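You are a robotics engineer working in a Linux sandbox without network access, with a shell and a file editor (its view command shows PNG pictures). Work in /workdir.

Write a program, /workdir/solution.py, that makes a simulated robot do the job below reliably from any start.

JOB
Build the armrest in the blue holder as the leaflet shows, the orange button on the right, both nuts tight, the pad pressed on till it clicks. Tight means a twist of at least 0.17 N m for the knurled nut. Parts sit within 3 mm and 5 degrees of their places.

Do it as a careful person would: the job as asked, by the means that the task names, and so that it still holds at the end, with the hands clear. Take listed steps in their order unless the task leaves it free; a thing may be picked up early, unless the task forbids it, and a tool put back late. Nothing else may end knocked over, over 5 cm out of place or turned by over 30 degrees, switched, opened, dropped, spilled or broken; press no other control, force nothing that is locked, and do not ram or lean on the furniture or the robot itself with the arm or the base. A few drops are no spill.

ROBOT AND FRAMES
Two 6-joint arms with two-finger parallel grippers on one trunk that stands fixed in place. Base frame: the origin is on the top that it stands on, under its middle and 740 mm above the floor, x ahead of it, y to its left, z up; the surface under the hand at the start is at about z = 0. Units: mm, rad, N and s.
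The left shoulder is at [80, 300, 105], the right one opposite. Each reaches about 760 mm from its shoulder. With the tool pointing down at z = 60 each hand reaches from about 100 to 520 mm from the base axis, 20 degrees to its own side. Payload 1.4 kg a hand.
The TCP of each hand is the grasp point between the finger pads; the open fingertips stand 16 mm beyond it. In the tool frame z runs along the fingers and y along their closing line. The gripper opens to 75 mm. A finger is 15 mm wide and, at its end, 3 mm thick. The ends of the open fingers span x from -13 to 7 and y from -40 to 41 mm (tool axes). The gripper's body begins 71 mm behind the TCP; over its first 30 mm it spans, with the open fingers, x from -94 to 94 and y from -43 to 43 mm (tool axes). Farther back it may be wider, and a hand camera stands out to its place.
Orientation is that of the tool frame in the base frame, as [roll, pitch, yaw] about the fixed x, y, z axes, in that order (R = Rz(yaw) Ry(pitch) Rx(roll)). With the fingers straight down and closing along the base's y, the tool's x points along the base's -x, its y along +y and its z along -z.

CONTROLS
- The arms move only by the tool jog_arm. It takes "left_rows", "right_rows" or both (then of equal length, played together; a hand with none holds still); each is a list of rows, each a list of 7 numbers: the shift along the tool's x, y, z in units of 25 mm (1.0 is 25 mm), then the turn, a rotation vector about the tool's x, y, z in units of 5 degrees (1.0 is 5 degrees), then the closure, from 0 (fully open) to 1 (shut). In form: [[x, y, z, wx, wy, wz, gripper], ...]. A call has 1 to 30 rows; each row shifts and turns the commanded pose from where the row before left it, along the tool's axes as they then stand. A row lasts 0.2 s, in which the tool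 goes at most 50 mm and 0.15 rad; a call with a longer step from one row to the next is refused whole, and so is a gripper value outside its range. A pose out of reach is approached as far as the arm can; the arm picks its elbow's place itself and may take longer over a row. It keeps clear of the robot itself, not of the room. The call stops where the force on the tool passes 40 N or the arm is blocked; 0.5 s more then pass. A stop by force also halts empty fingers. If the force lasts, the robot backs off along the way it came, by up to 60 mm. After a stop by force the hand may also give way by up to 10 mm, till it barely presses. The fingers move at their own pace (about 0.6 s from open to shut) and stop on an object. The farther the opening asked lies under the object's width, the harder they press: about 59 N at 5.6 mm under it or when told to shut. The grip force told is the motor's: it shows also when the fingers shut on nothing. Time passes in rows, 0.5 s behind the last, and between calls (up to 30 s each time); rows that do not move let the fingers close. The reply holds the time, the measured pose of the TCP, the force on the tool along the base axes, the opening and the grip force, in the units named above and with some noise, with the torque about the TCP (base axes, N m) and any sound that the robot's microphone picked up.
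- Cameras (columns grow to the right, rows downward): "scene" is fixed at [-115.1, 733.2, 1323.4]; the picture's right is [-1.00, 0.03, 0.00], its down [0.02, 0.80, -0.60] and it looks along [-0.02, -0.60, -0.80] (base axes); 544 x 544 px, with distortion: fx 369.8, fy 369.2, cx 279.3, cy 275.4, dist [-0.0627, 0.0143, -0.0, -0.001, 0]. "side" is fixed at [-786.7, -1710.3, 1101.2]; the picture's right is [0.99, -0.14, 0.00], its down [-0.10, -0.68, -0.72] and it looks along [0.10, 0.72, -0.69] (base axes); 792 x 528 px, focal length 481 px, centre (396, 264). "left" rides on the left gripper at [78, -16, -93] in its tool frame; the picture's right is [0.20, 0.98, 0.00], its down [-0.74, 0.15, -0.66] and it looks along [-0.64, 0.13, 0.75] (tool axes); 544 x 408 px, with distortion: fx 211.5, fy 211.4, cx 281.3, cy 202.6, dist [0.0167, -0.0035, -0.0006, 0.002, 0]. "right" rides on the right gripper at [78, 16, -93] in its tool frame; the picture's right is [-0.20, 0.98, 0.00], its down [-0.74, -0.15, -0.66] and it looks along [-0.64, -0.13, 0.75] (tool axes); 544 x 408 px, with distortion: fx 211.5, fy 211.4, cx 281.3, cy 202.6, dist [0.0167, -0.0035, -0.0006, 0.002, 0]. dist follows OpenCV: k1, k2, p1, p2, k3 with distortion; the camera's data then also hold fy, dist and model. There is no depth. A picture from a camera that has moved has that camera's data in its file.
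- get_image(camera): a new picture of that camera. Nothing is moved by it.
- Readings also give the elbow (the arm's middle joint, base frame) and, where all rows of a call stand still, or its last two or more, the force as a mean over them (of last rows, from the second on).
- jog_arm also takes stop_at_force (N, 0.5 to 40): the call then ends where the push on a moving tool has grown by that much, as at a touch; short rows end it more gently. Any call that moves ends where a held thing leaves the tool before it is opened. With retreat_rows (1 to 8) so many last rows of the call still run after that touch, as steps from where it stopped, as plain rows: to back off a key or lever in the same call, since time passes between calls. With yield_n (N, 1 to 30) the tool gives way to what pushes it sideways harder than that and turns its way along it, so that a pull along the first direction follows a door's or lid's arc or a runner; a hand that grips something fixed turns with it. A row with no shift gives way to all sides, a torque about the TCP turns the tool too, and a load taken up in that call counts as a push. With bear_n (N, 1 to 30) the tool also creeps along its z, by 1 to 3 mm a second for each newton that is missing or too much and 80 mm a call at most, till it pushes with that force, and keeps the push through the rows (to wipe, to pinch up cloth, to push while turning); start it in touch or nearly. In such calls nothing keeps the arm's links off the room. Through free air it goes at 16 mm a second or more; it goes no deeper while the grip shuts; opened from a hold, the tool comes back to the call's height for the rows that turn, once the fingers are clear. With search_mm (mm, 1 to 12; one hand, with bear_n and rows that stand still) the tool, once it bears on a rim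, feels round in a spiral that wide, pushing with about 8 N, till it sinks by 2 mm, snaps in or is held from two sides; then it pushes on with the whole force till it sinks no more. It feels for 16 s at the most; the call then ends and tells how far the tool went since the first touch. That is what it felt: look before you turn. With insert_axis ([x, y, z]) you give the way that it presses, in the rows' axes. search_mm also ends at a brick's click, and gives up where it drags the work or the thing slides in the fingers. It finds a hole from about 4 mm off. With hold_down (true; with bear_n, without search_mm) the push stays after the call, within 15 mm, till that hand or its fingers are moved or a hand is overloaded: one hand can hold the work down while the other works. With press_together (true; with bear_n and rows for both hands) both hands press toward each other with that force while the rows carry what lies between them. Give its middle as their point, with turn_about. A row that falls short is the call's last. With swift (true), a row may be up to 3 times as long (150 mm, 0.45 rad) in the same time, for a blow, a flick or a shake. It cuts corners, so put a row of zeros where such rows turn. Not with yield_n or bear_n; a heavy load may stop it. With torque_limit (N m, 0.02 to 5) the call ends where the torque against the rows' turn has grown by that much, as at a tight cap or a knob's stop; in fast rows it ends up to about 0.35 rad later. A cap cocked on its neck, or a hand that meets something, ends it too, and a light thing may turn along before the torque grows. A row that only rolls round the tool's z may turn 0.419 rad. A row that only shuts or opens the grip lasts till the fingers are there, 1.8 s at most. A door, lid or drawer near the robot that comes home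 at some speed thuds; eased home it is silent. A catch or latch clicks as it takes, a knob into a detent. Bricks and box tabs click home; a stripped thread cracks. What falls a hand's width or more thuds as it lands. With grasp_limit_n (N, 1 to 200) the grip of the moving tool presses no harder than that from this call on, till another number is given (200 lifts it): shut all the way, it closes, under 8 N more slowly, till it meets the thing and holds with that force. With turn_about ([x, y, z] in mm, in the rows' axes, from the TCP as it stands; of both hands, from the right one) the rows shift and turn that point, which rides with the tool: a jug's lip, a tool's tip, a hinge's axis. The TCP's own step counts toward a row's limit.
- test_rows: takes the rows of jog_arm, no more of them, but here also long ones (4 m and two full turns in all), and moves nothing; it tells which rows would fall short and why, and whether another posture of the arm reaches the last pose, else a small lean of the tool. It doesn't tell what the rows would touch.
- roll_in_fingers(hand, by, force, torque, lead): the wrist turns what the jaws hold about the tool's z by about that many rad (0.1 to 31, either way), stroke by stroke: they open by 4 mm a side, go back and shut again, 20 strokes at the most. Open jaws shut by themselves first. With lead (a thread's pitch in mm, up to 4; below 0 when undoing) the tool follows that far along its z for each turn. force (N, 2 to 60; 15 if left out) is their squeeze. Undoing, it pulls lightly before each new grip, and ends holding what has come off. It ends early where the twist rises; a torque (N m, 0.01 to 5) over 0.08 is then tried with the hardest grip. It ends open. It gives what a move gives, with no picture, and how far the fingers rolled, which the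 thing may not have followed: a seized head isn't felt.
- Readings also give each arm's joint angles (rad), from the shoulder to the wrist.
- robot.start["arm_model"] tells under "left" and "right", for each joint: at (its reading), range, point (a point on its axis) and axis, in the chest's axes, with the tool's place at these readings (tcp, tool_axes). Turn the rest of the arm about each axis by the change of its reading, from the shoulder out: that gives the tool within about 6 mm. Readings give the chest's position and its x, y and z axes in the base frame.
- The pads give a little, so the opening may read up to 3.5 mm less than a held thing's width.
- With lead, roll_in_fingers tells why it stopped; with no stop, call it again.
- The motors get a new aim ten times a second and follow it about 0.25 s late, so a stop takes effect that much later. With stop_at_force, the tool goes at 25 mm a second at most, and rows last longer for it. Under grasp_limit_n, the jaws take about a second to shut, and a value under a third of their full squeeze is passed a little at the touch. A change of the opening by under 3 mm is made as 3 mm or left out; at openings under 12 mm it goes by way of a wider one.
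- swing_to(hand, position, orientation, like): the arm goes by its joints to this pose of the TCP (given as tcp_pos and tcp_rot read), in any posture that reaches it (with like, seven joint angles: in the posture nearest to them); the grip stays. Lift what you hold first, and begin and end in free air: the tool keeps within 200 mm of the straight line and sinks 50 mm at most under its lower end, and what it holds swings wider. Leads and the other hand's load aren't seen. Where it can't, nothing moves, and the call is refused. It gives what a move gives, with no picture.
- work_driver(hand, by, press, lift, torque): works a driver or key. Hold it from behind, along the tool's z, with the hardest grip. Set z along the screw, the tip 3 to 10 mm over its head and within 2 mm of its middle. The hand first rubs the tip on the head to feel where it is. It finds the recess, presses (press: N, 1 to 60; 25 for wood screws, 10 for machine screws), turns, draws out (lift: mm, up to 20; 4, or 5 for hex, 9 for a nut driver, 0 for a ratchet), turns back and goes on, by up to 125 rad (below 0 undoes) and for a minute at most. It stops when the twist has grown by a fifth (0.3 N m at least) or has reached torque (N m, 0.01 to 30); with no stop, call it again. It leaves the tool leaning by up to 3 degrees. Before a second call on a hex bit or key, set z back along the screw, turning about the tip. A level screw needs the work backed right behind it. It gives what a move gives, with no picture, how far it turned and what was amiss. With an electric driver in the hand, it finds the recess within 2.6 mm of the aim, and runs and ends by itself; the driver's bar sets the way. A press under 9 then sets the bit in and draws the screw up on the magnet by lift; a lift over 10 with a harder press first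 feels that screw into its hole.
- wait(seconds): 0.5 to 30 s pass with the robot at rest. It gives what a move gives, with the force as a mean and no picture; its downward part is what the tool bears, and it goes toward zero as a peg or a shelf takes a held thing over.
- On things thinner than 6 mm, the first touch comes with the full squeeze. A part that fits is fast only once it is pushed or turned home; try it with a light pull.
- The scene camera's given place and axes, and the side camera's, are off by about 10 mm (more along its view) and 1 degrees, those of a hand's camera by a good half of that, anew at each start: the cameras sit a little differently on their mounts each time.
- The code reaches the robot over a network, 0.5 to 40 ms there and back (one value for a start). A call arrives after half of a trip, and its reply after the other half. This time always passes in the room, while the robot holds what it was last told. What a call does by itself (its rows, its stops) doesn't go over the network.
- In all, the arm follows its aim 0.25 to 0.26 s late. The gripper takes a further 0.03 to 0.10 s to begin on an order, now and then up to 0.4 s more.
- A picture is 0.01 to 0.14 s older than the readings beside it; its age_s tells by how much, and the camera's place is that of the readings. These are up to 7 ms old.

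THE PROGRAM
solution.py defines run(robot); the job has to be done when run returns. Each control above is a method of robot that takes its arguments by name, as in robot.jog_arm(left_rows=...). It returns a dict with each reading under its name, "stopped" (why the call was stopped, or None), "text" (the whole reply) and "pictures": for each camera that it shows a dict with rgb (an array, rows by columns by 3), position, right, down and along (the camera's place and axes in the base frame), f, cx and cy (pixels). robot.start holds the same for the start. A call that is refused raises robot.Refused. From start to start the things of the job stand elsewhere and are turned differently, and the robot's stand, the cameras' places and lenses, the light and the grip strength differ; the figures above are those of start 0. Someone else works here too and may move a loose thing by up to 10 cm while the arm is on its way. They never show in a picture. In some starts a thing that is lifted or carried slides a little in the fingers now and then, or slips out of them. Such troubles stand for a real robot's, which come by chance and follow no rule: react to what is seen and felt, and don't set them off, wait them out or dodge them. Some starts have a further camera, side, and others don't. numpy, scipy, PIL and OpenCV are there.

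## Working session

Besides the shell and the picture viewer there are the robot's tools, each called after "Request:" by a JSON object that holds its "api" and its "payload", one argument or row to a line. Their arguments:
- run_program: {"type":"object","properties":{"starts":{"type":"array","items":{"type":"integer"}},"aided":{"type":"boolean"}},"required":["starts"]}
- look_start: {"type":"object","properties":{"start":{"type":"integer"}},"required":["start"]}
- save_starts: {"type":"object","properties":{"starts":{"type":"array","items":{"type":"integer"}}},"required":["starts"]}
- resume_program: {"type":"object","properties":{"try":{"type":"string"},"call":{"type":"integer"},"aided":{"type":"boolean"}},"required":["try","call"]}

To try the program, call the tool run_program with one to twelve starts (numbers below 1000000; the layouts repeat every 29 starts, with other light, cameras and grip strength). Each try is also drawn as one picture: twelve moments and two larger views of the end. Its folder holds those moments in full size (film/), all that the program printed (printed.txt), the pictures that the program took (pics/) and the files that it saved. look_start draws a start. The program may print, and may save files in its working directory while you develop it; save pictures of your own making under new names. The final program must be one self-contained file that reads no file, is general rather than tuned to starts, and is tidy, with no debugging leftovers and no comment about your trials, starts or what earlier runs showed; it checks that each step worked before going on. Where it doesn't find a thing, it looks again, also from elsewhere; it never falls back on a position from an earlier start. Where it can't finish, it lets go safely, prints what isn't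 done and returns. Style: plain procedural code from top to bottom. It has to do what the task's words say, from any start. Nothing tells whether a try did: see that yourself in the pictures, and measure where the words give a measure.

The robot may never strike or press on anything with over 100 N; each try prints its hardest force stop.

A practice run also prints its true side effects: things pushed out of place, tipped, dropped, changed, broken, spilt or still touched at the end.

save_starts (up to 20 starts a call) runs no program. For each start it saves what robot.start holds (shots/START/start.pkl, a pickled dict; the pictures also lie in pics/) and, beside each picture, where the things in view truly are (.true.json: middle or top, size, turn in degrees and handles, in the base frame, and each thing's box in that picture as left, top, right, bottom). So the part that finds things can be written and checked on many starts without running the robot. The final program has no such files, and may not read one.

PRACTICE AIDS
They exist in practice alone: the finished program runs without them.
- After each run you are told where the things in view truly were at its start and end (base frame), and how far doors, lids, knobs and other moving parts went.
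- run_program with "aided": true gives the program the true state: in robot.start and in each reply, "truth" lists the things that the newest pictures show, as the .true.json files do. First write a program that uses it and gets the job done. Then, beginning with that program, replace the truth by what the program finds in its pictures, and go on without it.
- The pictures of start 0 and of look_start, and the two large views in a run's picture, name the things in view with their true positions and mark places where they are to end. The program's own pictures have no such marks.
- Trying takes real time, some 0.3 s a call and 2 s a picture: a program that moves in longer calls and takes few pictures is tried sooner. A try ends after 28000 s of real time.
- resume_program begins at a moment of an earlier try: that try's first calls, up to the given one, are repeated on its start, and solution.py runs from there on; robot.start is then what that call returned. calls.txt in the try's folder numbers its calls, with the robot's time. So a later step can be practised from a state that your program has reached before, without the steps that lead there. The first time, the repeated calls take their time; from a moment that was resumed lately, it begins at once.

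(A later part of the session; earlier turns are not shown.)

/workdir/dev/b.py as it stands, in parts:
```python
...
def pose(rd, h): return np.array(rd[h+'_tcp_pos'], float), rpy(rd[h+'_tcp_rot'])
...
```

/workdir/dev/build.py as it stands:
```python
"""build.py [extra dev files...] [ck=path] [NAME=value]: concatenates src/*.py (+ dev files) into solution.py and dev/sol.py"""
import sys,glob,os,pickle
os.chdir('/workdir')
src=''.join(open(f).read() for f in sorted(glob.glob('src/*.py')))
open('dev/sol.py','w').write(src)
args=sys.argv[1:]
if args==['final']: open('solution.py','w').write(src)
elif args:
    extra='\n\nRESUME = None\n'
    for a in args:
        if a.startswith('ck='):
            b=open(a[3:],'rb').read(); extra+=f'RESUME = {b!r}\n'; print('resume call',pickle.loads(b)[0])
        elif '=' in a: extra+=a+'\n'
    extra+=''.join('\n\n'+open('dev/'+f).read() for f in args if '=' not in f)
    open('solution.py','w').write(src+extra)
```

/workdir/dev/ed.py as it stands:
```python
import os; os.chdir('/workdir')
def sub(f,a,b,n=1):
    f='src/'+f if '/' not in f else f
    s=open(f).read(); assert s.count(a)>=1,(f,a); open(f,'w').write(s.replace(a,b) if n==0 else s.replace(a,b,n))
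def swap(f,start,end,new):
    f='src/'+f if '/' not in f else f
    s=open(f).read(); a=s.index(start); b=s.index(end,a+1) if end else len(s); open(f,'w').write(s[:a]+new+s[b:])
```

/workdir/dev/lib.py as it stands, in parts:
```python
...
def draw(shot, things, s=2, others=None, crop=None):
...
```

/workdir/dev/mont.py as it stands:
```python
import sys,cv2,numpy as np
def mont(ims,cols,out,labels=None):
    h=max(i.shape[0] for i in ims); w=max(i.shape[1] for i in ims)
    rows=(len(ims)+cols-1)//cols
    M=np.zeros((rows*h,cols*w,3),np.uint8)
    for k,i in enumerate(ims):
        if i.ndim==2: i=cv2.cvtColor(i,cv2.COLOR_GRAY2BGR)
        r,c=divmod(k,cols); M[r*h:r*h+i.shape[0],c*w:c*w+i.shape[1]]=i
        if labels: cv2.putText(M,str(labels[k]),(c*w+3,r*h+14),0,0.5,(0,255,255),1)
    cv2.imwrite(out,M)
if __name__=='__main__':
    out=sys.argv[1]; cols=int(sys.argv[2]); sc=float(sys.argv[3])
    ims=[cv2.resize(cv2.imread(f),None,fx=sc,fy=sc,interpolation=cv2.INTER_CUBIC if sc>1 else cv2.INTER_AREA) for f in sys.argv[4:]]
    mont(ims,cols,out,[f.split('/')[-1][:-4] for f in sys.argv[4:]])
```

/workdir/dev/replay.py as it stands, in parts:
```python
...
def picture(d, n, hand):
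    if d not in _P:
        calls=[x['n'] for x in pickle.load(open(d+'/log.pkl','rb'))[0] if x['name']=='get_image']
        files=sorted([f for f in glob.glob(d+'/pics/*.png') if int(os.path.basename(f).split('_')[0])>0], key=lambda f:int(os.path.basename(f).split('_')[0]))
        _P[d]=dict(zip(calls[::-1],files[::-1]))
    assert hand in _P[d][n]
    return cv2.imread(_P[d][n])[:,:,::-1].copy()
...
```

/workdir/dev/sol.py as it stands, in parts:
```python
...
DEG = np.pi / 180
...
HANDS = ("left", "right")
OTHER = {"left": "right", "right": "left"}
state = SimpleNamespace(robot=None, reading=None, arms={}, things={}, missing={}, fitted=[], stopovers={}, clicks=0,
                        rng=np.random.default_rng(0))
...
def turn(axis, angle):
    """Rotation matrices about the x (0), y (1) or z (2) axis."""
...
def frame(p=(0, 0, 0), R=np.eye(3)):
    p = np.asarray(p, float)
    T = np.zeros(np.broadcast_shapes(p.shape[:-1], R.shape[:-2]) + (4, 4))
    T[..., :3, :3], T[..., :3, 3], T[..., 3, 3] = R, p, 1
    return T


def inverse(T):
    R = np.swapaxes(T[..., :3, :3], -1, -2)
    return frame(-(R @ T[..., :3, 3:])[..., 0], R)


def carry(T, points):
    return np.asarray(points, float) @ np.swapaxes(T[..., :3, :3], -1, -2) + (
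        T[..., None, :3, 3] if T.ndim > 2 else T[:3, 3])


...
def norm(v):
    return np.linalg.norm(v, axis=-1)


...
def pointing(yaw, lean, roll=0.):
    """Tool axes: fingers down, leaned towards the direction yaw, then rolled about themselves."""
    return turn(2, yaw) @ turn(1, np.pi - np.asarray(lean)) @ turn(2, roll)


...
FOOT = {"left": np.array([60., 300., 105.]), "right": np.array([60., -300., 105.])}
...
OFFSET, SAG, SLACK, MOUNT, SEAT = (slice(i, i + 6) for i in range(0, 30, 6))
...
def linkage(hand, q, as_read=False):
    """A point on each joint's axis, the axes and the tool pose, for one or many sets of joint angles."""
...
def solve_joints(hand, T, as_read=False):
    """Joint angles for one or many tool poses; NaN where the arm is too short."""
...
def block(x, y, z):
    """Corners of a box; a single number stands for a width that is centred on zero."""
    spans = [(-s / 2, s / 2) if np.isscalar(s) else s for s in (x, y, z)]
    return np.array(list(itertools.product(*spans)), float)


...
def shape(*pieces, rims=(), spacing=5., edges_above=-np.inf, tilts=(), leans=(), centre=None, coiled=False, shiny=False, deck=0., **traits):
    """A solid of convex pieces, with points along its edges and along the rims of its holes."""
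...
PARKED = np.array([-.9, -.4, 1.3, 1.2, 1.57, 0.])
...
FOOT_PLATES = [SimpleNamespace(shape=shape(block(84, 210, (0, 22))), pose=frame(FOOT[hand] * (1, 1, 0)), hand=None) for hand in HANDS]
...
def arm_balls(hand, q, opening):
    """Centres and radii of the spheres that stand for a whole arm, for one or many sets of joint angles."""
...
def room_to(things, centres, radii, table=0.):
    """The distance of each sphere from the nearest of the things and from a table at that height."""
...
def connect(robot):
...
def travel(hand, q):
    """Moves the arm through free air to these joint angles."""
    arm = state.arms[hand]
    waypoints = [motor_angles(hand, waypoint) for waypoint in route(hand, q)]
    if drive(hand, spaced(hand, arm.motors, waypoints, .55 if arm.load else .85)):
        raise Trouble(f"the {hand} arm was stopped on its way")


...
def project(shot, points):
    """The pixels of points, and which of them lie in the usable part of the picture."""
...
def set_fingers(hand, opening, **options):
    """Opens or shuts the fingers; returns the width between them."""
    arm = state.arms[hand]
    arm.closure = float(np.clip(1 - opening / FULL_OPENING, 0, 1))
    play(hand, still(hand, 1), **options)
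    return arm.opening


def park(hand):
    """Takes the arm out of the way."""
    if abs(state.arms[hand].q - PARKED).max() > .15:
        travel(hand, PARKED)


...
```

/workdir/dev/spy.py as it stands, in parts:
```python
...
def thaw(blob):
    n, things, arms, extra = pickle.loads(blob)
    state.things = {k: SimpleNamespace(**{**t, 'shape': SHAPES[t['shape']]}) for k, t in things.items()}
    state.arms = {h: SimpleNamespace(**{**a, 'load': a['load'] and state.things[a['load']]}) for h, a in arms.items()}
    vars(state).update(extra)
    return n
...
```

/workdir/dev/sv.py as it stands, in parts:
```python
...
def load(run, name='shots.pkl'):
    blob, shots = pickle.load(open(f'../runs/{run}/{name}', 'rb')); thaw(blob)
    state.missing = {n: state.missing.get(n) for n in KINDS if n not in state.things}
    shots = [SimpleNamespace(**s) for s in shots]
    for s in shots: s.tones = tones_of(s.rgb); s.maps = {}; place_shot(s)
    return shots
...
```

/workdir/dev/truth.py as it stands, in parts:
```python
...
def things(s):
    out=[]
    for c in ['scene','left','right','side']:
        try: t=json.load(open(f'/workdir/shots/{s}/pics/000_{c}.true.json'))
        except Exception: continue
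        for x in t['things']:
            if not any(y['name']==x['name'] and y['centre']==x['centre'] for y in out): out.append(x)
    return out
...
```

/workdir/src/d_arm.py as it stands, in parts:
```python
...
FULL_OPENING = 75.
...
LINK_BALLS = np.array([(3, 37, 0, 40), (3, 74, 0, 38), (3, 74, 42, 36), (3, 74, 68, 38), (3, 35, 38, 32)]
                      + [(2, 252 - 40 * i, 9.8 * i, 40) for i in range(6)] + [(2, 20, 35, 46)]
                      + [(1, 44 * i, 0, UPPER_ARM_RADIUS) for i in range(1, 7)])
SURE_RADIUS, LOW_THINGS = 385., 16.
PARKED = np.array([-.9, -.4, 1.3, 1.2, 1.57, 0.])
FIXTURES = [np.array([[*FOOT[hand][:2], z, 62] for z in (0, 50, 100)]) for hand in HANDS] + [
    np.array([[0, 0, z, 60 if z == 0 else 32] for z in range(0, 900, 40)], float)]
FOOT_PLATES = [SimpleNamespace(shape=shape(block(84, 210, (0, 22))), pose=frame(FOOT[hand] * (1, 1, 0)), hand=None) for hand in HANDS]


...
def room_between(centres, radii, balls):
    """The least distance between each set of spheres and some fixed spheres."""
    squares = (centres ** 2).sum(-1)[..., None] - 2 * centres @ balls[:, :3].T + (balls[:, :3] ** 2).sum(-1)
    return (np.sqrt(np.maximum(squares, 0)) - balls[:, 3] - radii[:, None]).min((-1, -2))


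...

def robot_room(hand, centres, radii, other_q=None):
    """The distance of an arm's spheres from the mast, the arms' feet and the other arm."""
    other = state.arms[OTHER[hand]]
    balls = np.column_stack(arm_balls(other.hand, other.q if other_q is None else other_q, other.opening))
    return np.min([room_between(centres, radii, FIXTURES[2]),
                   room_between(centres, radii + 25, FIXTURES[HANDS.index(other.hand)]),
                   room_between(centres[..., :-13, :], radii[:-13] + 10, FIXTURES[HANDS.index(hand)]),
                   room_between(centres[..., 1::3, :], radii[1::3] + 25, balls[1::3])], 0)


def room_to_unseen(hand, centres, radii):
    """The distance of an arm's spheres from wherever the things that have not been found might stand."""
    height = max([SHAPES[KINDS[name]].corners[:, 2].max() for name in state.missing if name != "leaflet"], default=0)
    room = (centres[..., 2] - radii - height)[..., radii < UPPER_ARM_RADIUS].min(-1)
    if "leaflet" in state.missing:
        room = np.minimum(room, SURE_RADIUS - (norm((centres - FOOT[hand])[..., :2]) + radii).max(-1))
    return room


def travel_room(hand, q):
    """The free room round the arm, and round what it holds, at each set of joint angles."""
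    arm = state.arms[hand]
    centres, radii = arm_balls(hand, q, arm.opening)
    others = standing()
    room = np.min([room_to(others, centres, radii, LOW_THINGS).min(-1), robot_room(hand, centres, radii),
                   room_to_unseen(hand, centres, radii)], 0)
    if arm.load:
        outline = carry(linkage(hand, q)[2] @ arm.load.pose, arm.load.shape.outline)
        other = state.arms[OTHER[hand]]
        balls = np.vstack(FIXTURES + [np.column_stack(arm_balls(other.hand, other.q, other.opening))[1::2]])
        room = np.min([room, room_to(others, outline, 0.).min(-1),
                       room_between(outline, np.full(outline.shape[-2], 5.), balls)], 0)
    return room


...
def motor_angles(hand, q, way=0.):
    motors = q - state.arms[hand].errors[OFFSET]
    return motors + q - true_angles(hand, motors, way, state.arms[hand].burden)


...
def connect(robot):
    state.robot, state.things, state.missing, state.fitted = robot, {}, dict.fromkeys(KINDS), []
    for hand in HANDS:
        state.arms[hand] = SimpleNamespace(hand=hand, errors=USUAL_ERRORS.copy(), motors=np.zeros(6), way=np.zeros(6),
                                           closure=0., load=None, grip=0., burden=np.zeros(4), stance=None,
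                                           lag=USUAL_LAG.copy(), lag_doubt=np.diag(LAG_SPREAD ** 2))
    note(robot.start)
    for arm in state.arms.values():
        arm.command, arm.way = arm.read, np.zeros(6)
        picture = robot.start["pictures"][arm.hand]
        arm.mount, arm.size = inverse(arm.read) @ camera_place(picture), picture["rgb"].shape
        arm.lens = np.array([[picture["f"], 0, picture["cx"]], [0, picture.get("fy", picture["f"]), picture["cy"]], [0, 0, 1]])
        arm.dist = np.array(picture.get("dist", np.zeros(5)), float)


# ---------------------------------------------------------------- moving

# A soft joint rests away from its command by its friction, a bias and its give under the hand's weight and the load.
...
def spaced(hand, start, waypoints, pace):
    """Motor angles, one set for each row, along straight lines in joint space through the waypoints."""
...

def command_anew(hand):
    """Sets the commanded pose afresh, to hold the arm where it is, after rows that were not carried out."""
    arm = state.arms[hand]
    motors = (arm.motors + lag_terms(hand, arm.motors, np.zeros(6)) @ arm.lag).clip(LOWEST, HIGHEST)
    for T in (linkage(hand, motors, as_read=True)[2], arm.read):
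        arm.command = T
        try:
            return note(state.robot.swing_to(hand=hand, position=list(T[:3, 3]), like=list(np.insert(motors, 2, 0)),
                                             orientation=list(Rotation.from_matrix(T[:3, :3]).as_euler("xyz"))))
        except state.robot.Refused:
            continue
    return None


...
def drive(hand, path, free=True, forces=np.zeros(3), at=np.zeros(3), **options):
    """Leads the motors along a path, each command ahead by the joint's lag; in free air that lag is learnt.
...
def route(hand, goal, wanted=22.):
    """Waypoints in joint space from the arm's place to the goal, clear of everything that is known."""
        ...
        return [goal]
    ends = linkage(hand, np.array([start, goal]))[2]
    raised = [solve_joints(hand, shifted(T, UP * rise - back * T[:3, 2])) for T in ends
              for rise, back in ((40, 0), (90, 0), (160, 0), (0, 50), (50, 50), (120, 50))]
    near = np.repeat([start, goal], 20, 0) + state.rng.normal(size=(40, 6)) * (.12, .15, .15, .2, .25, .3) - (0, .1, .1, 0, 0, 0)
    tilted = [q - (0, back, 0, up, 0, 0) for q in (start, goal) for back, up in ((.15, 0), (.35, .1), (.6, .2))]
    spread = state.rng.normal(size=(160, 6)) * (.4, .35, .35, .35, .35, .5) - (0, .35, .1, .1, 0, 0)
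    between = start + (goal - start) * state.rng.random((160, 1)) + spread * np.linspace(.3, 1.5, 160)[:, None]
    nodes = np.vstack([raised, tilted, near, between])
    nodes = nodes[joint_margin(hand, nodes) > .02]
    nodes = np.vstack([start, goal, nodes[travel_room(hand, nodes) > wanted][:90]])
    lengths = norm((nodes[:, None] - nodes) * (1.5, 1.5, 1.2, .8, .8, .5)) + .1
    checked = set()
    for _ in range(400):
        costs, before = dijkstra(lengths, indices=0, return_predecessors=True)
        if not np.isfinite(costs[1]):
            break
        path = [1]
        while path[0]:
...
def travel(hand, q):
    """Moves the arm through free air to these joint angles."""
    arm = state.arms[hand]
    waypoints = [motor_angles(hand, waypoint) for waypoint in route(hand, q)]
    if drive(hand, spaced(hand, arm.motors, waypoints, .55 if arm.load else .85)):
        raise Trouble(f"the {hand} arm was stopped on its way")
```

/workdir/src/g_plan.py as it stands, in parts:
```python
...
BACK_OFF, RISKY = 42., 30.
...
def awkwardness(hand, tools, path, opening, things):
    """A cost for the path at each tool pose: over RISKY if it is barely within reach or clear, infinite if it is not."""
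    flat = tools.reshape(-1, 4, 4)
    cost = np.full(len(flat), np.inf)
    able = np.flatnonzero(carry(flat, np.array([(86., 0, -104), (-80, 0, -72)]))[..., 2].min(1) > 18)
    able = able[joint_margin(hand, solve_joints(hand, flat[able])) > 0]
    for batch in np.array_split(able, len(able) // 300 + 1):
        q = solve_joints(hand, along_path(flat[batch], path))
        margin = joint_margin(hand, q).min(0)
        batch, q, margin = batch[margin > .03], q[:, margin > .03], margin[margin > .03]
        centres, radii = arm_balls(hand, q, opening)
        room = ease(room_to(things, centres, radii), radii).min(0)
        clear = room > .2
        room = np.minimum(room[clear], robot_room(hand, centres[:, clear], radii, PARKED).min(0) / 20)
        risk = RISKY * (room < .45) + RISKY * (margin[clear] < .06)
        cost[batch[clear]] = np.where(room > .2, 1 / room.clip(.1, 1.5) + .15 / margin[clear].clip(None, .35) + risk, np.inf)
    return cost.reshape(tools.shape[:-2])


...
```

```bash
cd /workdir/dev; cat > t.py <<'EOF'
exec(open('replay.py').read().split("if __name__")[0])
O=pickle.load(open('../runs/035_start0/body.pkl','rb'))
thaw(open('../runs/032_start123/ck_first_nut.pkl','rb').read())
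for a in state.arms.values(): a.errors[SEAT]=0
B=np.vstack([np.column_stack(arm_balls(h,q,40)) for h,k,q,r,t in O if 'every' in t])
LOG=pickle.load(open('../runs/032_start123/log.pkl','rb'))[0]
E=[]
for e in LOG:
    r=e['r']
    if 'meet' in r.get('text',''):
        m=solve_joints('left',frame(r['left_tcp_pos'],Rotation.from_euler('xyz',r['left_tcp_rot']).as_matrix()),True)
        if m[0]>1: E.append(np.column_stack(arm_balls('left',m,40)))
xs=np.arange(-20,121,10)
print('x   ',xs)
for z in range(40,640,40):
    P=np.c_[xs,0*xs,z+0*xs]
    free=(norm(P[:,None]-B[:,:3])-B[:,3]).min(1)
    ed=np.array([(norm(P[:,None]-b[:,:3])-b[:,3]).min(1) for b in E])
    print(z,free.round().astype(int), '| edge', ed.mean(0).round()[[2,4,6]], ed.std(0).round()[[2,4,6]])
EOF
OPENBLAS_NUM_THREADS=1 python t.py; python -c "
from PIL import Image
a=Image.open('/workdir/start0/pics/000_side.png'); print(a.size)
import json; print(open('/workdir/start0/pics/000_side.json').read()[:300])
a.crop((300,0,650,260)).resize((1050,780)).save('/workdir/view/a.png')"
```

```text
x    [-20 -10   0  10  20  30  40  50  60  70  80  90 100 110 120]
40 [70 66 64 62 58 50 42 34 28 24 22 16 15 16 19] | edge [146. 129. 112.] [20. 21. 22.]
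80 [50 46 43 40 37 31 25 22 15  7  2  6  2  1  0] | edge [139. 125. 109.] [19. 21. 23.]
120 [ 49  46  41  35  28  18   9   2   7   2  -2  -5  -8 -16 -22] | edge [140. 127. 115.] [16. 17. 19.]
160 [ 51  44  35  25  16   8   0  -7 -11 -12 -11 -15 -16 -18 -22] | edge [138. 122. 108.] [12. 12. 12.]
200 [ 33  31  32  23  14   4  -5 -13 -20 -23 -20 -25 -29 -33 -34] | edge [116. 100.  84.] [10. 10. 10.]
240 [ 33  37  30  21  12   2  -7 -16 -24 -28 -24 -24 -25 -24 -25] | edge [98. 80. 62.] [ 9.  9. 10.]
280 [ 37  36  32  23  15   8   4  -2  -7  -8  -6 -12 -22 -30 -27] | edge [85. 66. 46.] [8. 8. 9.]
320 [ 38  34  29  21  14   8   0  -7  -8  -2 -10 -14 -17 -24 -22] | edge [82. 63. 44.] [7. 6. 6.]
360 [ 43  40  32  24  18  13   6   1  -9 -19 -29 -37 -30 -30 -32] | edge [87. 69. 52.] [5. 5. 4.]
400 [ 44  34  24  14   4  -5 -13 -13 -16 -15  -9 -11 -17 -24 -26] | edge [100.  85.  71.] [3. 3. 3.]
440 [ 41  39  29  20  11   2  -6 -12 -15 -14  -8 -10 -12 -17 -22] | edge [119. 106.  95.] [3. 2. 2.]
480 [ 41  46  40  32  24  17  11   7   5  -4 -12 -17 -21 -30 -33] | edge [142. 132. 123.] [2. 2. 2.]
520 [ 44  40  33  24  15   7  -2  -3 -13 -23 -32 -35 -26 -27 -26] | edge [169. 160. 153.] [2. 2. 2.]
560 [ 43  34  25  16   9   4  -1  -3 -10 -16 -18 -20 -19 -23 -20] | edge [199. 191. 185.] [2. 2. 2.]
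600 [ 47  38  29  20  13   6   4   1   0  -7 -17 -27 -37 -28 -25] | edge [232. 225. 219.] [3. 2. 2.]
(792, 528)
{"position": [-786.7, -1710.3, 1101.2], "right": [0.9899, -0.142, 0.0], "down": [-0.098, -0.683, -0.7238], "along": [0.1028, 0.7165, -0.69], "f": 481.4, "cx": 396.0, "cy": 264.0, "age_s": 0.03}
```

View /workdir/view/a.png

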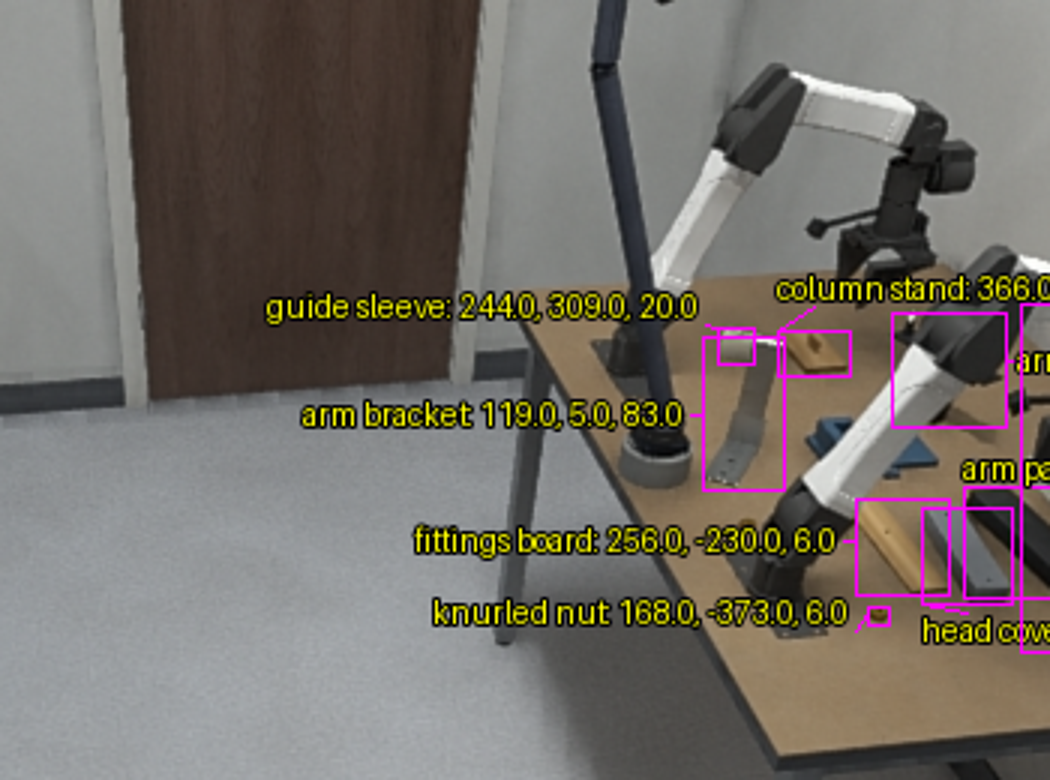

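```bash
cd /workdir; python -c "
from PIL import Image
import glob
fs=[sorted(glob.glob('runs/032_start%d/film/*'%s))[k] for s,k in ((123,0),(123,9),(121,0),(139,0))]
ims=[Image.open(f).convert('RGB') for f in fs]; print([i.size for i in ims])
W=Image.new('RGB',(1280,960))
for k,i in enumerate(ims): W.paste(i.resize((640,480)),(k%2*640,k//2*480))
W.save('view/a.png')"; ls shots | head -50 | tr '\n' ' '
```

```text
[(640, 400), (640, 400), (640, 400), (640, 400)]
0 1 10 11 12 13 14 15 16 17 18 19 2 20 21 22 23 24 25 26 27 28 29 3 30 31 32 33 34 35 36 37 38 39 4 5 6 7 8 9 
```

View /workdir/view/a.png

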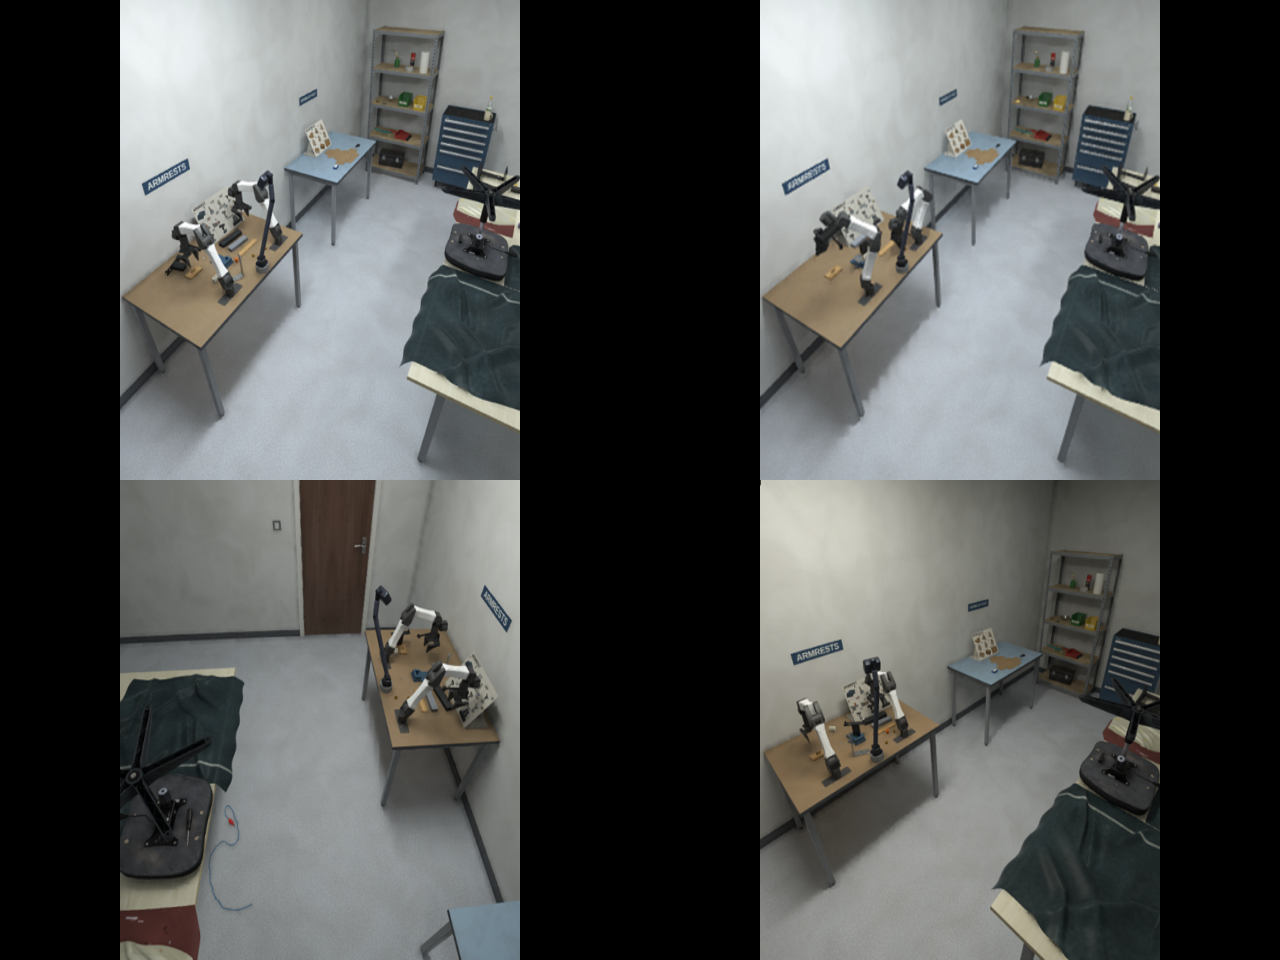

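```bash
cd /workdir/dev; cat > t.py <<'EOF'
exec(open('replay.py').read().split("if __name__")[0])
thaw(open('../runs/032_start123/ck_first_nut.pkl','rb').read())
print({n:t.pose[:3,3] for n,t in state.things.items() if 'nut' in n})
for a in state.arms.values(): a.errors[SEAT]=0
LOG=pickle.load(open('../runs/032_start123/log.pkl','rb'))[0]
for e in LOG:
    r=e['r']
    if 'meet' in r.get('text',''):
        m=solve_joints('left',frame(r['left_tcp_pos'],Rotation.from_euler('xyz',r['left_tcp_rot']).as_matrix()),True)
        c,rad=arm_balls('left',m,r['left_width']); room=room_to(FOOT_PLATES,c,rad,-np.inf); i=room.argmin()
        if m[0]>1: print(e['n'],r['left_tcp_pos'],r['left_width'],round(room[i],1),i,c[i],rad[i])
O=pickle.load(open('../runs/035_start0/body.pkl','rb'))
print(sorted(round(room_to(FOOT_PLATES,*arm_balls(h,q,40),-np.inf).min().clip(None,99)) for h,k,q,r,t in O if 'every' in t)[:30])
EOF
OPENBLAS_NUM_THREADS=1 python t.py
```

```text
{'second nut': array([ 113.19, -182.71,    0.04]), 'first nut': array([271.37,  31.27, 224.36])}
680 [103.5, -165.7, 61.7] 40.3 25.3 2 [ 124.32 -175.01   48.84] 1.5
694 [106.7, -180.2, 53.0] 40.3 17.6 2 [ 121.07 -198.55   41.08] 1.5
711 [106.0, -191.8, 38.1] 40.3 7.8 25 [  80.84 -186.01   31.33] 1.5
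725 [105.6, -175.8, 50.8] 40.3 17.8 2 [ 121.31 -192.63   38.33] 1.5
739 [108.4, -179.1, 45.1] 40.3 15.3 25 [  82.47 -179.45   38.76] 1.5
753 [107.0, -174.5, 47.8] 40.3 18.1 26 [  82.96 -175.4    38.13] 1.5
767 [107.9, -179.4, 54.1] 40.3 18.7 27 [  86.18 -174.76   40.23] 1.5
782 [108.8, -182.8, 47.7] 40.3 14.7 26 [  85.25 -178.84   37.61] 1.5
796 [107.6, -179.3, 47.6] 40.3 15.6 1 [ 119.12 -200.89   39.04] 1.5
811 [105.2, -177.7, 45.4] 40.3 13.7 1 [ 117.16 -199.     36.74] 1.5
826 [106.1, -177.3, 48.3] 40.3 16.2 1 [ 119.17 -197.96   39.66] 1.5
840 [104.4, -175.8, 63.7] 40.3 26.9 27 [  81.85 -175.57   50.39] 1.5
856 [106.9, -183.0, 51.0] 40.3 16.1 27 [  85.3  -177.39   37.31] 1.5
872 [104.8, -184.9, 40.1] 40.3 10.8 25 [  78.94 -182.67   33.87] 1.5
[21, 22, 25, 25, 26, 29, 30, 30, 31, 31, 31, 31, 31, 31, 33, 34, 35, 36, 38, 39, 40, 40, 41, 42, 43, 45, 45, 46, 47, 47]
```

```bash
cd /workdir; cat > dev/x_body.py <<'EOF'
def run(robot):
    import re
    connect(robot); state.missing = {}
    for h in HANDS: park(h)
    hand = 'left'; arm = state.arms[hand]
    R = pointing(-np.pi / 2, 38 * DEG)
    travel(hand, solve_joints(hand, frame((200, -100, 170), R))); set_fingers(hand, 0)
    def row(a, b):
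        s = inverse(a) @ b
        return [*s[:3, 3] / 25, *Rotation.from_matrix(s[:3, :3]).as_rotvec() / (5 * DEG), 1]
    print('tip heights; columns y', list(range(-140, -241, -10)))
    for x in range(70, 171, 10):
        line = []
        for y in range(-140, -241, -10):
            top, low = [frame(np.array((x, y, z)) - R @ (0, 0, 16), R) for z in (120, -10)]
            t = robot.test_rows(left_rows=[row(arm.command, top), row(top, low)])['text']
            m = re.search(r'row (\d): ([^;]*); short by ([\d.]+)', t)
            line.append('   .' if not m else f"{float(m.group(3)) - 10:3.0f}" + ('!' if m.group(1) == '1' else 'b' if 'body' in m.group(2) else 'o' if 'other' in m.group(2) else 'j'))
        print(f'{x:4d}', *line)
EOF
python dev/build.py lib.py x_body.py
```

```text
(no output)
```

Request:
{"api": "run_program", "payload": {
  "starts": [0]
}}

```text
start 0: the program ran to its end; ended at 14 s after 125 calls; force stops 0; side effects: none; picture: runs/036_start0/film.png
truly, at the start (base frame, mm): arm bracket middle [119.0, 5.0, 83.0], turned 143.0 degrees; guide sleeve middle [244.0, 309.0, 20.0], turned -43.0 degrees; arm column middle [459.0, 91.0, 68.0], turned 111.0 degrees; height button middle [197.0, -182.0, 19.0], turned 134.0 degrees; button spring middle [463.0, -51.0, 6.0], turned -73.0 degrees; head cover middle [330.0, -275.0, 13.0], turned -97.0 degrees; knurled nut middle [79.0, -160.0, 6.0], turned -83.0 degrees; knurled nut middle [168.0, -373.0, 6.0], turned 104.0 degrees; arm pad middle [432.0, -257.0, 16.0], turned -85.0 degrees; column stand middle [366.0, 300.0, 16.0], turned -90.0 degrees; fittings board middle [256.0, -230.0, 6.0], turned -90.0 degrees; leaflet middle [612.0, -284.0, 133.0], turned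 -92.0 degrees
truly, at the end (base frame, mm): arm bracket middle [119.0, 5.0, 83.0], turned 143.0 degrees; guide sleeve middle [244.0, 309.0, 20.0], turned -43.0 degrees; arm column middle [459.0, 91.0, 68.0], turned 111.0 degrees; height button middle [197.0, -182.0, 19.0], turned 134.0 degrees; head cover middle [330.0, -275.0, 13.0], turned -97.0 degrees; knurled nut middle [79.0, -160.0, 6.0], turned -83.0 degrees; knurled nut middle [168.0, -373.0, 6.0], turned 104.0 degrees; arm pad middle [432.0, -257.0, 16.0], turned -85.0 degrees; fittings board middle [256.0, -230.0, 6.0], turned -90.0 degrees
tip heights; columns y [-140, -150, -160, -170, -180, -190, -200, -210, -220, -230, -240]
  70  17b  16b  14b  13b  54b  -4!   2!   7!  11!  15!  21!
  80  13b  12b  10b   9b  26b  60b  -7!  -3!   0!   7!  16!
  90    .    .    .    .   2b  56b  62b  65b  64b   1!  10!
 100    .    .    .    .    .  13b  54b  61b  65b  -5!   2!
 110    .    .    .    .    .    .   5b  18b  29b  39b 120o
 120    .    .    .    .    .    .    .    .    .    .   5b
 130    .    .    .    .    .    .    .    .    .    .   2o
 140    .    .    .    .    .    .    .    .    .    .    .
 150    .    .    .    .    .    .    .    .    .    .    .
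 160    .    .    .    .    .    .    .    .    .    .    .
 170    .    .    .    .    .    .    .    .    .    .    .
```

```bash
cd /workdir/dev; cat > t.py <<'EOF'
exec(open('replay.py').read().split("if __name__")[0])
import json
thaw(open('../runs/032_start123/ck_first_nut.pkl','rb').read())
for a in state.arms.values(): a.errors[:]=0
for k in range(3):
    q=PARKED-k*np.array((0,.25,0,-.05,0,0)); c,r=arm_balls('left',q,75); print(k,linkage('left',q)[2][:3,3],(norm((c-FOOT['left'])[:,:2])+r)[c[:,0]>60].max())
for s in range(29):
    st=pickle.load(open(f'../shots/{s}/start.pkl','rb'))
    T={}
    for f in glob.glob(f'../shots/{s}/pics/*.true.json'):
        j=json.load(open(f)); j=j['things'] if isinstance(j,dict) else j
        for t in j: T[t['name']]=t
    L=T.get('leaflet')
    if not L: print(s,'none'); continue
    a=(L['yaw']+90)*DEG; d=np.array([np.cos(a),np.sin(a),0]); d*=np.sign(d[0]); w=np.dot(L['centre'],d)+100
    B=np.vstack([np.column_stack(arm_balls(h,solve_joints(h,frame(st[h+'_tcp_pos'],Rotation.from_euler('xyz',st[h+'_tcp_rot']).as_matrix()),True),75)) for h in HANDS])
    print(s,'ang',round(np.arctan2(d[1],d[0])/DEG),'feet',[round(w-FOOT[h]@d) for h in HANDS],'start room',round(w-(B[:,:3]@d+B[:,3]).max()),np.round(st['left_tcp_pos']),np.round(st['right_tcp_pos']))
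EOF
OPENBLAS_NUM_THREADS=1 python t.py
```

```text
0 [219.9  501.29 388.13] 276.89199971440536
1 [168.24 436.18 427.18] 194.96565908170973
2 [113.58 367.3  443.53] 109.737339271536
0 ang -2 feet [672, 651] start room 160 [398. 294. 113.] [ 398. -293.  121.]
1 ang -1 feet [656, 646] start room 155 [398. 293. 112.] [ 399. -293.  122.]
2 ang -4 feet [680, 638] start room 148 [399. 294. 113.] [ 398. -293.  121.]
3 ang -1 feet [653, 642] start room 150 [398. 294. 114.] [ 399. -294.  121.]
4 ang 0 feet [655, 655] start room 163 [397. 294. 112.] [ 398. -293.  121.]
5 ang 0 feet [645, 645] start room 153 [397. 294. 112.] [ 399. -293.  121.]
6 ang -2 feet [657, 636] start room 144 [398. 296. 119.] [ 399. -294.  122.]
7 ang -2 feet [678, 657] start room 166 [399. 293. 113.] [ 398. -294.  122.]
8 ang -2 feet [649, 628] start room 137 [397. 292. 120.] [ 398. -293.  122.]
9 ang 4 feet [613, 655] start room 125 [398. 294. 113.] [ 398. -295.  121.]
10 ang 3 feet [614, 645] start room 125 [398. 293. 109.] [ 397. -294.  122.]
11 ang 2 feet [622, 643] start room 133 [398. 293. 122.] [ 399. -293.  115.]
12 ang -3 feet [687, 656] start room 165 [398. 294. 112.] [ 399. -294.  122.]
13 ang -1 feet [639, 628] start room 137 [398. 293. 113.] [ 398. -293.  121.]
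14 ang -1 feet [672, 661] start room 169 [398. 293. 124.] [ 399. -294.  121.]
15 ang -4 feet [693, 651] start room 161 [305. 294. 125.] [ 399. -294.  121.]
16 ang 1 feet [643, 653] start room 154 [398. 292. 114.] [ 397. -294.  122.]
17 ang -5 feet [698, 645] start room 157 [398. 293. 116.] [ 398. -294.  124.]
18 ang -2 feet [675, 654] start room 163 [398. 294. 112.] [ 398. -295.  121.]
19 ang 1 feet [650, 661] start room 161 [398. 293. 113.] [ 398. -294.  122.]
20 ang 1 feet [621, 632] start room 132 [397. 292. 112.] [ 398. -295.  121.]
21 ang -5 feet [687, 635] start room 147 [397. 293. 115.] [ 397. -294.  123.]
22 ang -1 feet [646, 636] start room 144 [398. 294. 119.] [ 399. -293.  121.]
23 ang 1 feet [641, 652] start room 152 [397. 294. 113.] [ 399. -293.  121.]
24 ang 47 feet [215, 654] start room -56 [386. 221. 145.] [ 398. -293.  122.]
25 ang -5 feet [704, 651] start room 163 [398. 294. 104.] [ 397. -294.  123.]
26 ang 6 feet [581, 644] start room 94 [398. 293. 126.] [ 398. -294.  110.]
27 ang 0 feet [626, 626] start room 137 [388. 220. 125.] [ 397. -292.  118.]
28 ang 4 feet [598, 640] start room 110 [398. 294. 116.] [ 397. -294.  123.]
```

```bash
cd /workdir; cat > dev/e.py <<'EOF'
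from ed import *
sub('d_arm.py','''SURE_RADIUS, LOW_THINGS = 385., 16.
PARKED = np.array([-.9, -.4, 1.3, 1.2, 1.57, 0.])''','''SURE_RADIUS, LOW_THINGS = 230., 16.
BEARINGS = turn(2, np.arange(-60, 61, 10) * DEG)[..., 0].T
PARKED = np.array([-.9, -.65, 1.3, 1.25, 1.57, 0.])''')
sub('d_arm.py','''FOOT_PLATES = [SimpleNamespace(shape=shape(block(84, 210, (0, 22))), pose=frame(FOOT[hand] * (1, 1, 0)), hand=None) for hand in HANDS]
''','''FOOT_PLATES, BARRED_TO_HANDS = (
    [SimpleNamespace(shape=shape(box), pose=frame(FOOT[hand] * (1, 1, 0)), hand=None) for hand in HANDS]
    for box in (block(84, 210, (0, 22)), block(84, 222, (0, 66))))
''')
swap('d_arm.py','def robot_room(','def room_to_unseen','''def robot_room(hand, q, centres, radii, other_q=None):
    """The distance of an arm's spheres from the mast, the arms' feet and the other arm."""
    arm, other = state.arms[hand], state.arms[OTHER[hand]]
    balls = np.column_stack(arm_balls(other.hand, other.q if other_q is None else other_q, other.opening))
    grip = slice(-len(LINK_BALLS))
    as_read = carry(linkage(hand, q - arm.errors[OFFSET], as_read=True)[2] @ inverse(linkage(hand, q)[2]), centres[..., grip, :])
    return np.min([room_between(centres, radii, FIXTURES[2]),
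                   room_between(centres, radii + 25, FIXTURES[HANDS.index(other.hand)]),
                   room_between(centres[..., :-13, :], radii[:-13] + 10, FIXTURES[HANDS.index(hand)]),
                   room_between(centres[..., 1::3, :], radii[1::3] + 25, balls[1::3]),
                   room_to(BARRED_TO_HANDS, as_read, radii[grip], -np.inf).min(-1)], 0)


''')
sub('d_arm.py','''        room = np.minimum(room, SURE_RADIUS - (norm((centres - FOOT[hand])[..., :2]) + radii).max(-1))
''','''        room = np.minimum(room, (state.sure_room - centres @ BEARINGS - radii[:, None]).min((-1, -2)))
''')
sub('d_arm.py','robot_room(hand, centres, radii),\n','robot_room(hand, q, centres, radii),\n')
sub('g_plan.py','robot_room(hand, centres[:, clear], radii, PARKED)','robot_room(hand, q[:, clear], centres[:, clear], radii, PARKED)')
sub('d_arm.py','''burden=np.zeros(4), stance=None,
''','''burden=np.zeros(4), stance=None, visited=[PARKED], stops=[],
''')
sub('d_arm.py','''        arm.dist = np.array(picture.get("dist", np.zeros(5)), float)
''','''        arm.dist = np.array(picture.get("dist", np.zeros(5)), float)
    balls = np.vstack([np.column_stack(arm_balls(hand, state.arms[hand].q, FULL_OPENING)) for hand in HANDS]
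                      + [np.r_[FOOT[hand], SURE_RADIUS] for hand in HANDS])
    state.sure_room = (balls[:, :3] @ BEARINGS + balls[:, 3:]).max(0)  # no wall can be nearer than what the arms take up
''')
sub('d_arm.py','''            command_anew(hand)
            return reply''','''            state.arms[hand].stops.append(state.arms[hand].pose)
            command_anew(hand)
            return reply''')
sub('d_arm.py','nodes = np.vstack([raised, tilted, near, between])','nodes = np.vstack([state.arms[hand].visited[-12:], raised, tilted, near, between])')
sub('d_arm.py','nodes = np.vstack([start, goal, nodes[travel_room(hand, nodes) > wanted][:90]])','nodes = np.vstack([start, goal, nodes[travel_room(hand, nodes) > wanted][:100]])')
sub('d_arm.py','''    waypoints = [motor_angles(hand, waypoint) for waypoint in route(hand, q)]
    if drive(hand, spaced(hand, arm.motors, waypoints, .55 if arm.load else .85)):''','''    waypoints = route(hand, q)
    arm.visited += waypoints
    if drive(hand, spaced(hand, arm.motors, list(motor_angles(hand, np.array(waypoints))), .55 if arm.load else .85)):''')
sub('g_plan.py','''    return cost.reshape(tools.shape[:-2])
''','''    marks = np.array([(0., 0, 0), (0, 0, -80), (0, 60, 0)])
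    for stop in state.arms[hand].stops:
        cost[able] += 6 * np.exp(-(norm(carry(flat[able], marks) - carry(stop, marks)).max(-1) / 80) ** 2)
    return cost.reshape(tools.shape[:-2])
''')
sub('g_plan.py','''    """A cost for the path at each tool pose: over RISKY if it is barely within reach or clear, infinite if it is not."""''','''    """A cost for the path at each tool pose: over RISKY if it is barely within reach or clear, infinite if it is not.

    Poses like those at which the hand has been stopped cost more.
    """''')
sub('dev/spy.py',"**{**a, 'load': a['load']","**{'visited': [PARKED], 'stops': [], **a, 'load': a['load']")
EOF
cd dev && python e.py && cd .. && python dev/build.py; grep -n "spring" runs/032_start118/log.txt | head -20; ls runs/032_start118/*.pkl; cat dev/ft.py dev/fv.py; grep -h "spring" runs/029_start60/log.txt | head
```

```text
1:lea 0.52; hol 0.76; pad 0.95; col 0.73 t86; cov 0.85; boa 0.78; sta 0.75; bra 0.81; but 0.77; sle 0.81; fir 0.89; sec 0.88; MISSING ['spring']
2:  spring     79  | [363 -50   6] y98 t0 c0.49 s0.40 m0.20 | [364 -49   6] y-127 t90 c0.49 s0.43 m0.18
4:  spring     90  | [364 -51   6] y-63 t0 c0.54 s0.34 m0.18 | [362 -50   6] y-94 t90 c0.57 s0.32 m0.16 | [  6 370   5] y22 t90 c0.42 s0.35 m0.13
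5:  spring     103  | [221 369   6] y-74 t0 c0.47 s0.27 m0.13 | [221 371   6] y103 t90 c0.50 s0.27 m0.12 | [167 633   5] y125 t90 c0.37 s0.33 m0.11
15:<run_path>.Trouble: the spring is nowhere to be seen
runs/032_start118/ck_survey.pkl
runs/032_start118/find_116_spr.pkl
runs/032_start118/find_170_spr.pkl
runs/032_start118/find_74_spr.pkl
runs/032_start118/lags.pkl
runs/032_start118/log.pkl
runs/032_start118/shots.pkl
"""ft.py RUN:glob ... replays finds"""
from sv import *
NM={'fir':'first nut','sec':'second nut',**{n[:3]:n for n in KINDS if 'nut' not in n}}
for a in sys.argv[1:]:
    run,g=a.split(':'); run=os.path.basename(glob.glob(f'../runs/*{run}')[-1])
    for f in sorted(glob.glob(f'../runs/{run}/find_{g}*'),key=lambda f:int(f.split('_')[-2]))[:int(os.environ.get('N',99))]:
        shots=load(run,os.path.basename(f)); name=NM[f[-7:-4]]
        if len(shots)>int(os.environ.get('MAX',3)): continue
        state.things.pop(name,None); last=state.missing.get(name); print(os.path.basename(f)[5:-8],len(shots),end=' ')
        find(shots,name,around(last,20 if len(shots)<=3 else 150) if last is not None else WHOLE_TABLE,least=.42,sure=1)
"""fv.py RUN file name [x y z] : crops round a place in the shots of a find file, with the best candidate drawn"""
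from sv import *
def crops(run, f, name, at=None, half=45, s=3, go=True):
    shots = load(run, f); last = state.missing.get(name); state.missing[name] = last
    at = np.array(at, float) if at is not None else last.mean(0)
    if go: find(shots, name, around(at[None], 35), least=0, sure=1)
    ims = []
    for sh in shots:
        if not project(sh, at[None])[1][0]: continue
        ims.append(draw(sh, [state.things[name]] if name in state.things else [], s, crop=(at, 2 * half, 2 * half)))
        print(sh.hand, sh.stances[sh.hand].motors.round(1), round(norm(sh.pose[:3, 3] - at)), np.array(support([sh], state.things[name])) if name in state.things else '')
    return ims
if __name__ == '__main__':
    ims = []
    for a in sys.argv[3:]:
        ims += crops(sys.argv[1], a, sys.argv[2])[:6]
    mont(ims, 6, '../view/a.png', list(range(len(ims))))grep: runs/029_start60/log.txt: No such file or directory
```

```bash
cd /workdir/dev; export OPENBLAS_NUM_THREADS=1; cat sv.py | head -30; grep -h -A8 '"button spring"' ../shots/2/pics/*.true.json | tr -d ' \n' | cut -c1-200; echo; cat > t.py <<'EOF'
from fv import *
ims=[]
for f in ('find_74_spr.pkl','find_116_spr.pkl','find_170_spr.pkl'):
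    shots=load('032_start118',f); at=np.array((363,-50,6.))
    shots=sorted([s for s in shots if project(s,at[None])[1][0]],key=lambda s:norm(s.pose[:3,3]-at))[:6]
    print([round(norm(s.pose[:3,3]-at)) for s in shots])
    ims+=[draw(s,[],5,crop=(at,44,44)) for s in shots]
mont(ims,6,'../view/a.png',list(range(len(ims))))
EOF
python t.py
```

```text
import sys, glob, os
exec(open('sol.py').read()); exec(open('lib.py').read()); exec(open('spy.py').read())
from mont import mont
def load(run, name='shots.pkl'):
    blob, shots = pickle.load(open(f'../runs/{run}/{name}', 'rb')); thaw(blob)
    state.missing = {n: state.missing.get(n) for n in KINDS if n not in state.things}
    shots = [SimpleNamespace(**s) for s in shots]
    for s in shots: s.tones = tones_of(s.rgb); s.maps = {}; place_shot(s)
    return shots
if __name__ == '__main__':
    shots = load(sys.argv[1])
    mont([s.rgb[:300, :, ::-1][::-1, ::-1] for s in shots[int(sys.argv[2])::2]][:12], 3, '../view/a.png', list(range(int(sys.argv[2]), 26, 2)))
def aligned(run):
    if os.path.exists(f'../runs/{run}/aligned.pkl'): return load(run, 'aligned.pkl')
    shots = load(run); ties = common_features(shots)
    fit(shots, [], [], reaches=(30, 30, 20, 20, 14, 10, 7, 5, 3, 2, 2), ties=ties)
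    pickle.dump((freeze(), [{k: v for k, v in vars(s).items() if k not in ('tones', 'maps')} for s in shots]), open(f'../runs/{run}/aligned.pkl', 'wb'))
    return shots

[184, 187, 188, 207, 208, 208]
[315, 316, 318, 332, 341, 344]
[186, 238, 248, 279, 290, 293]
```

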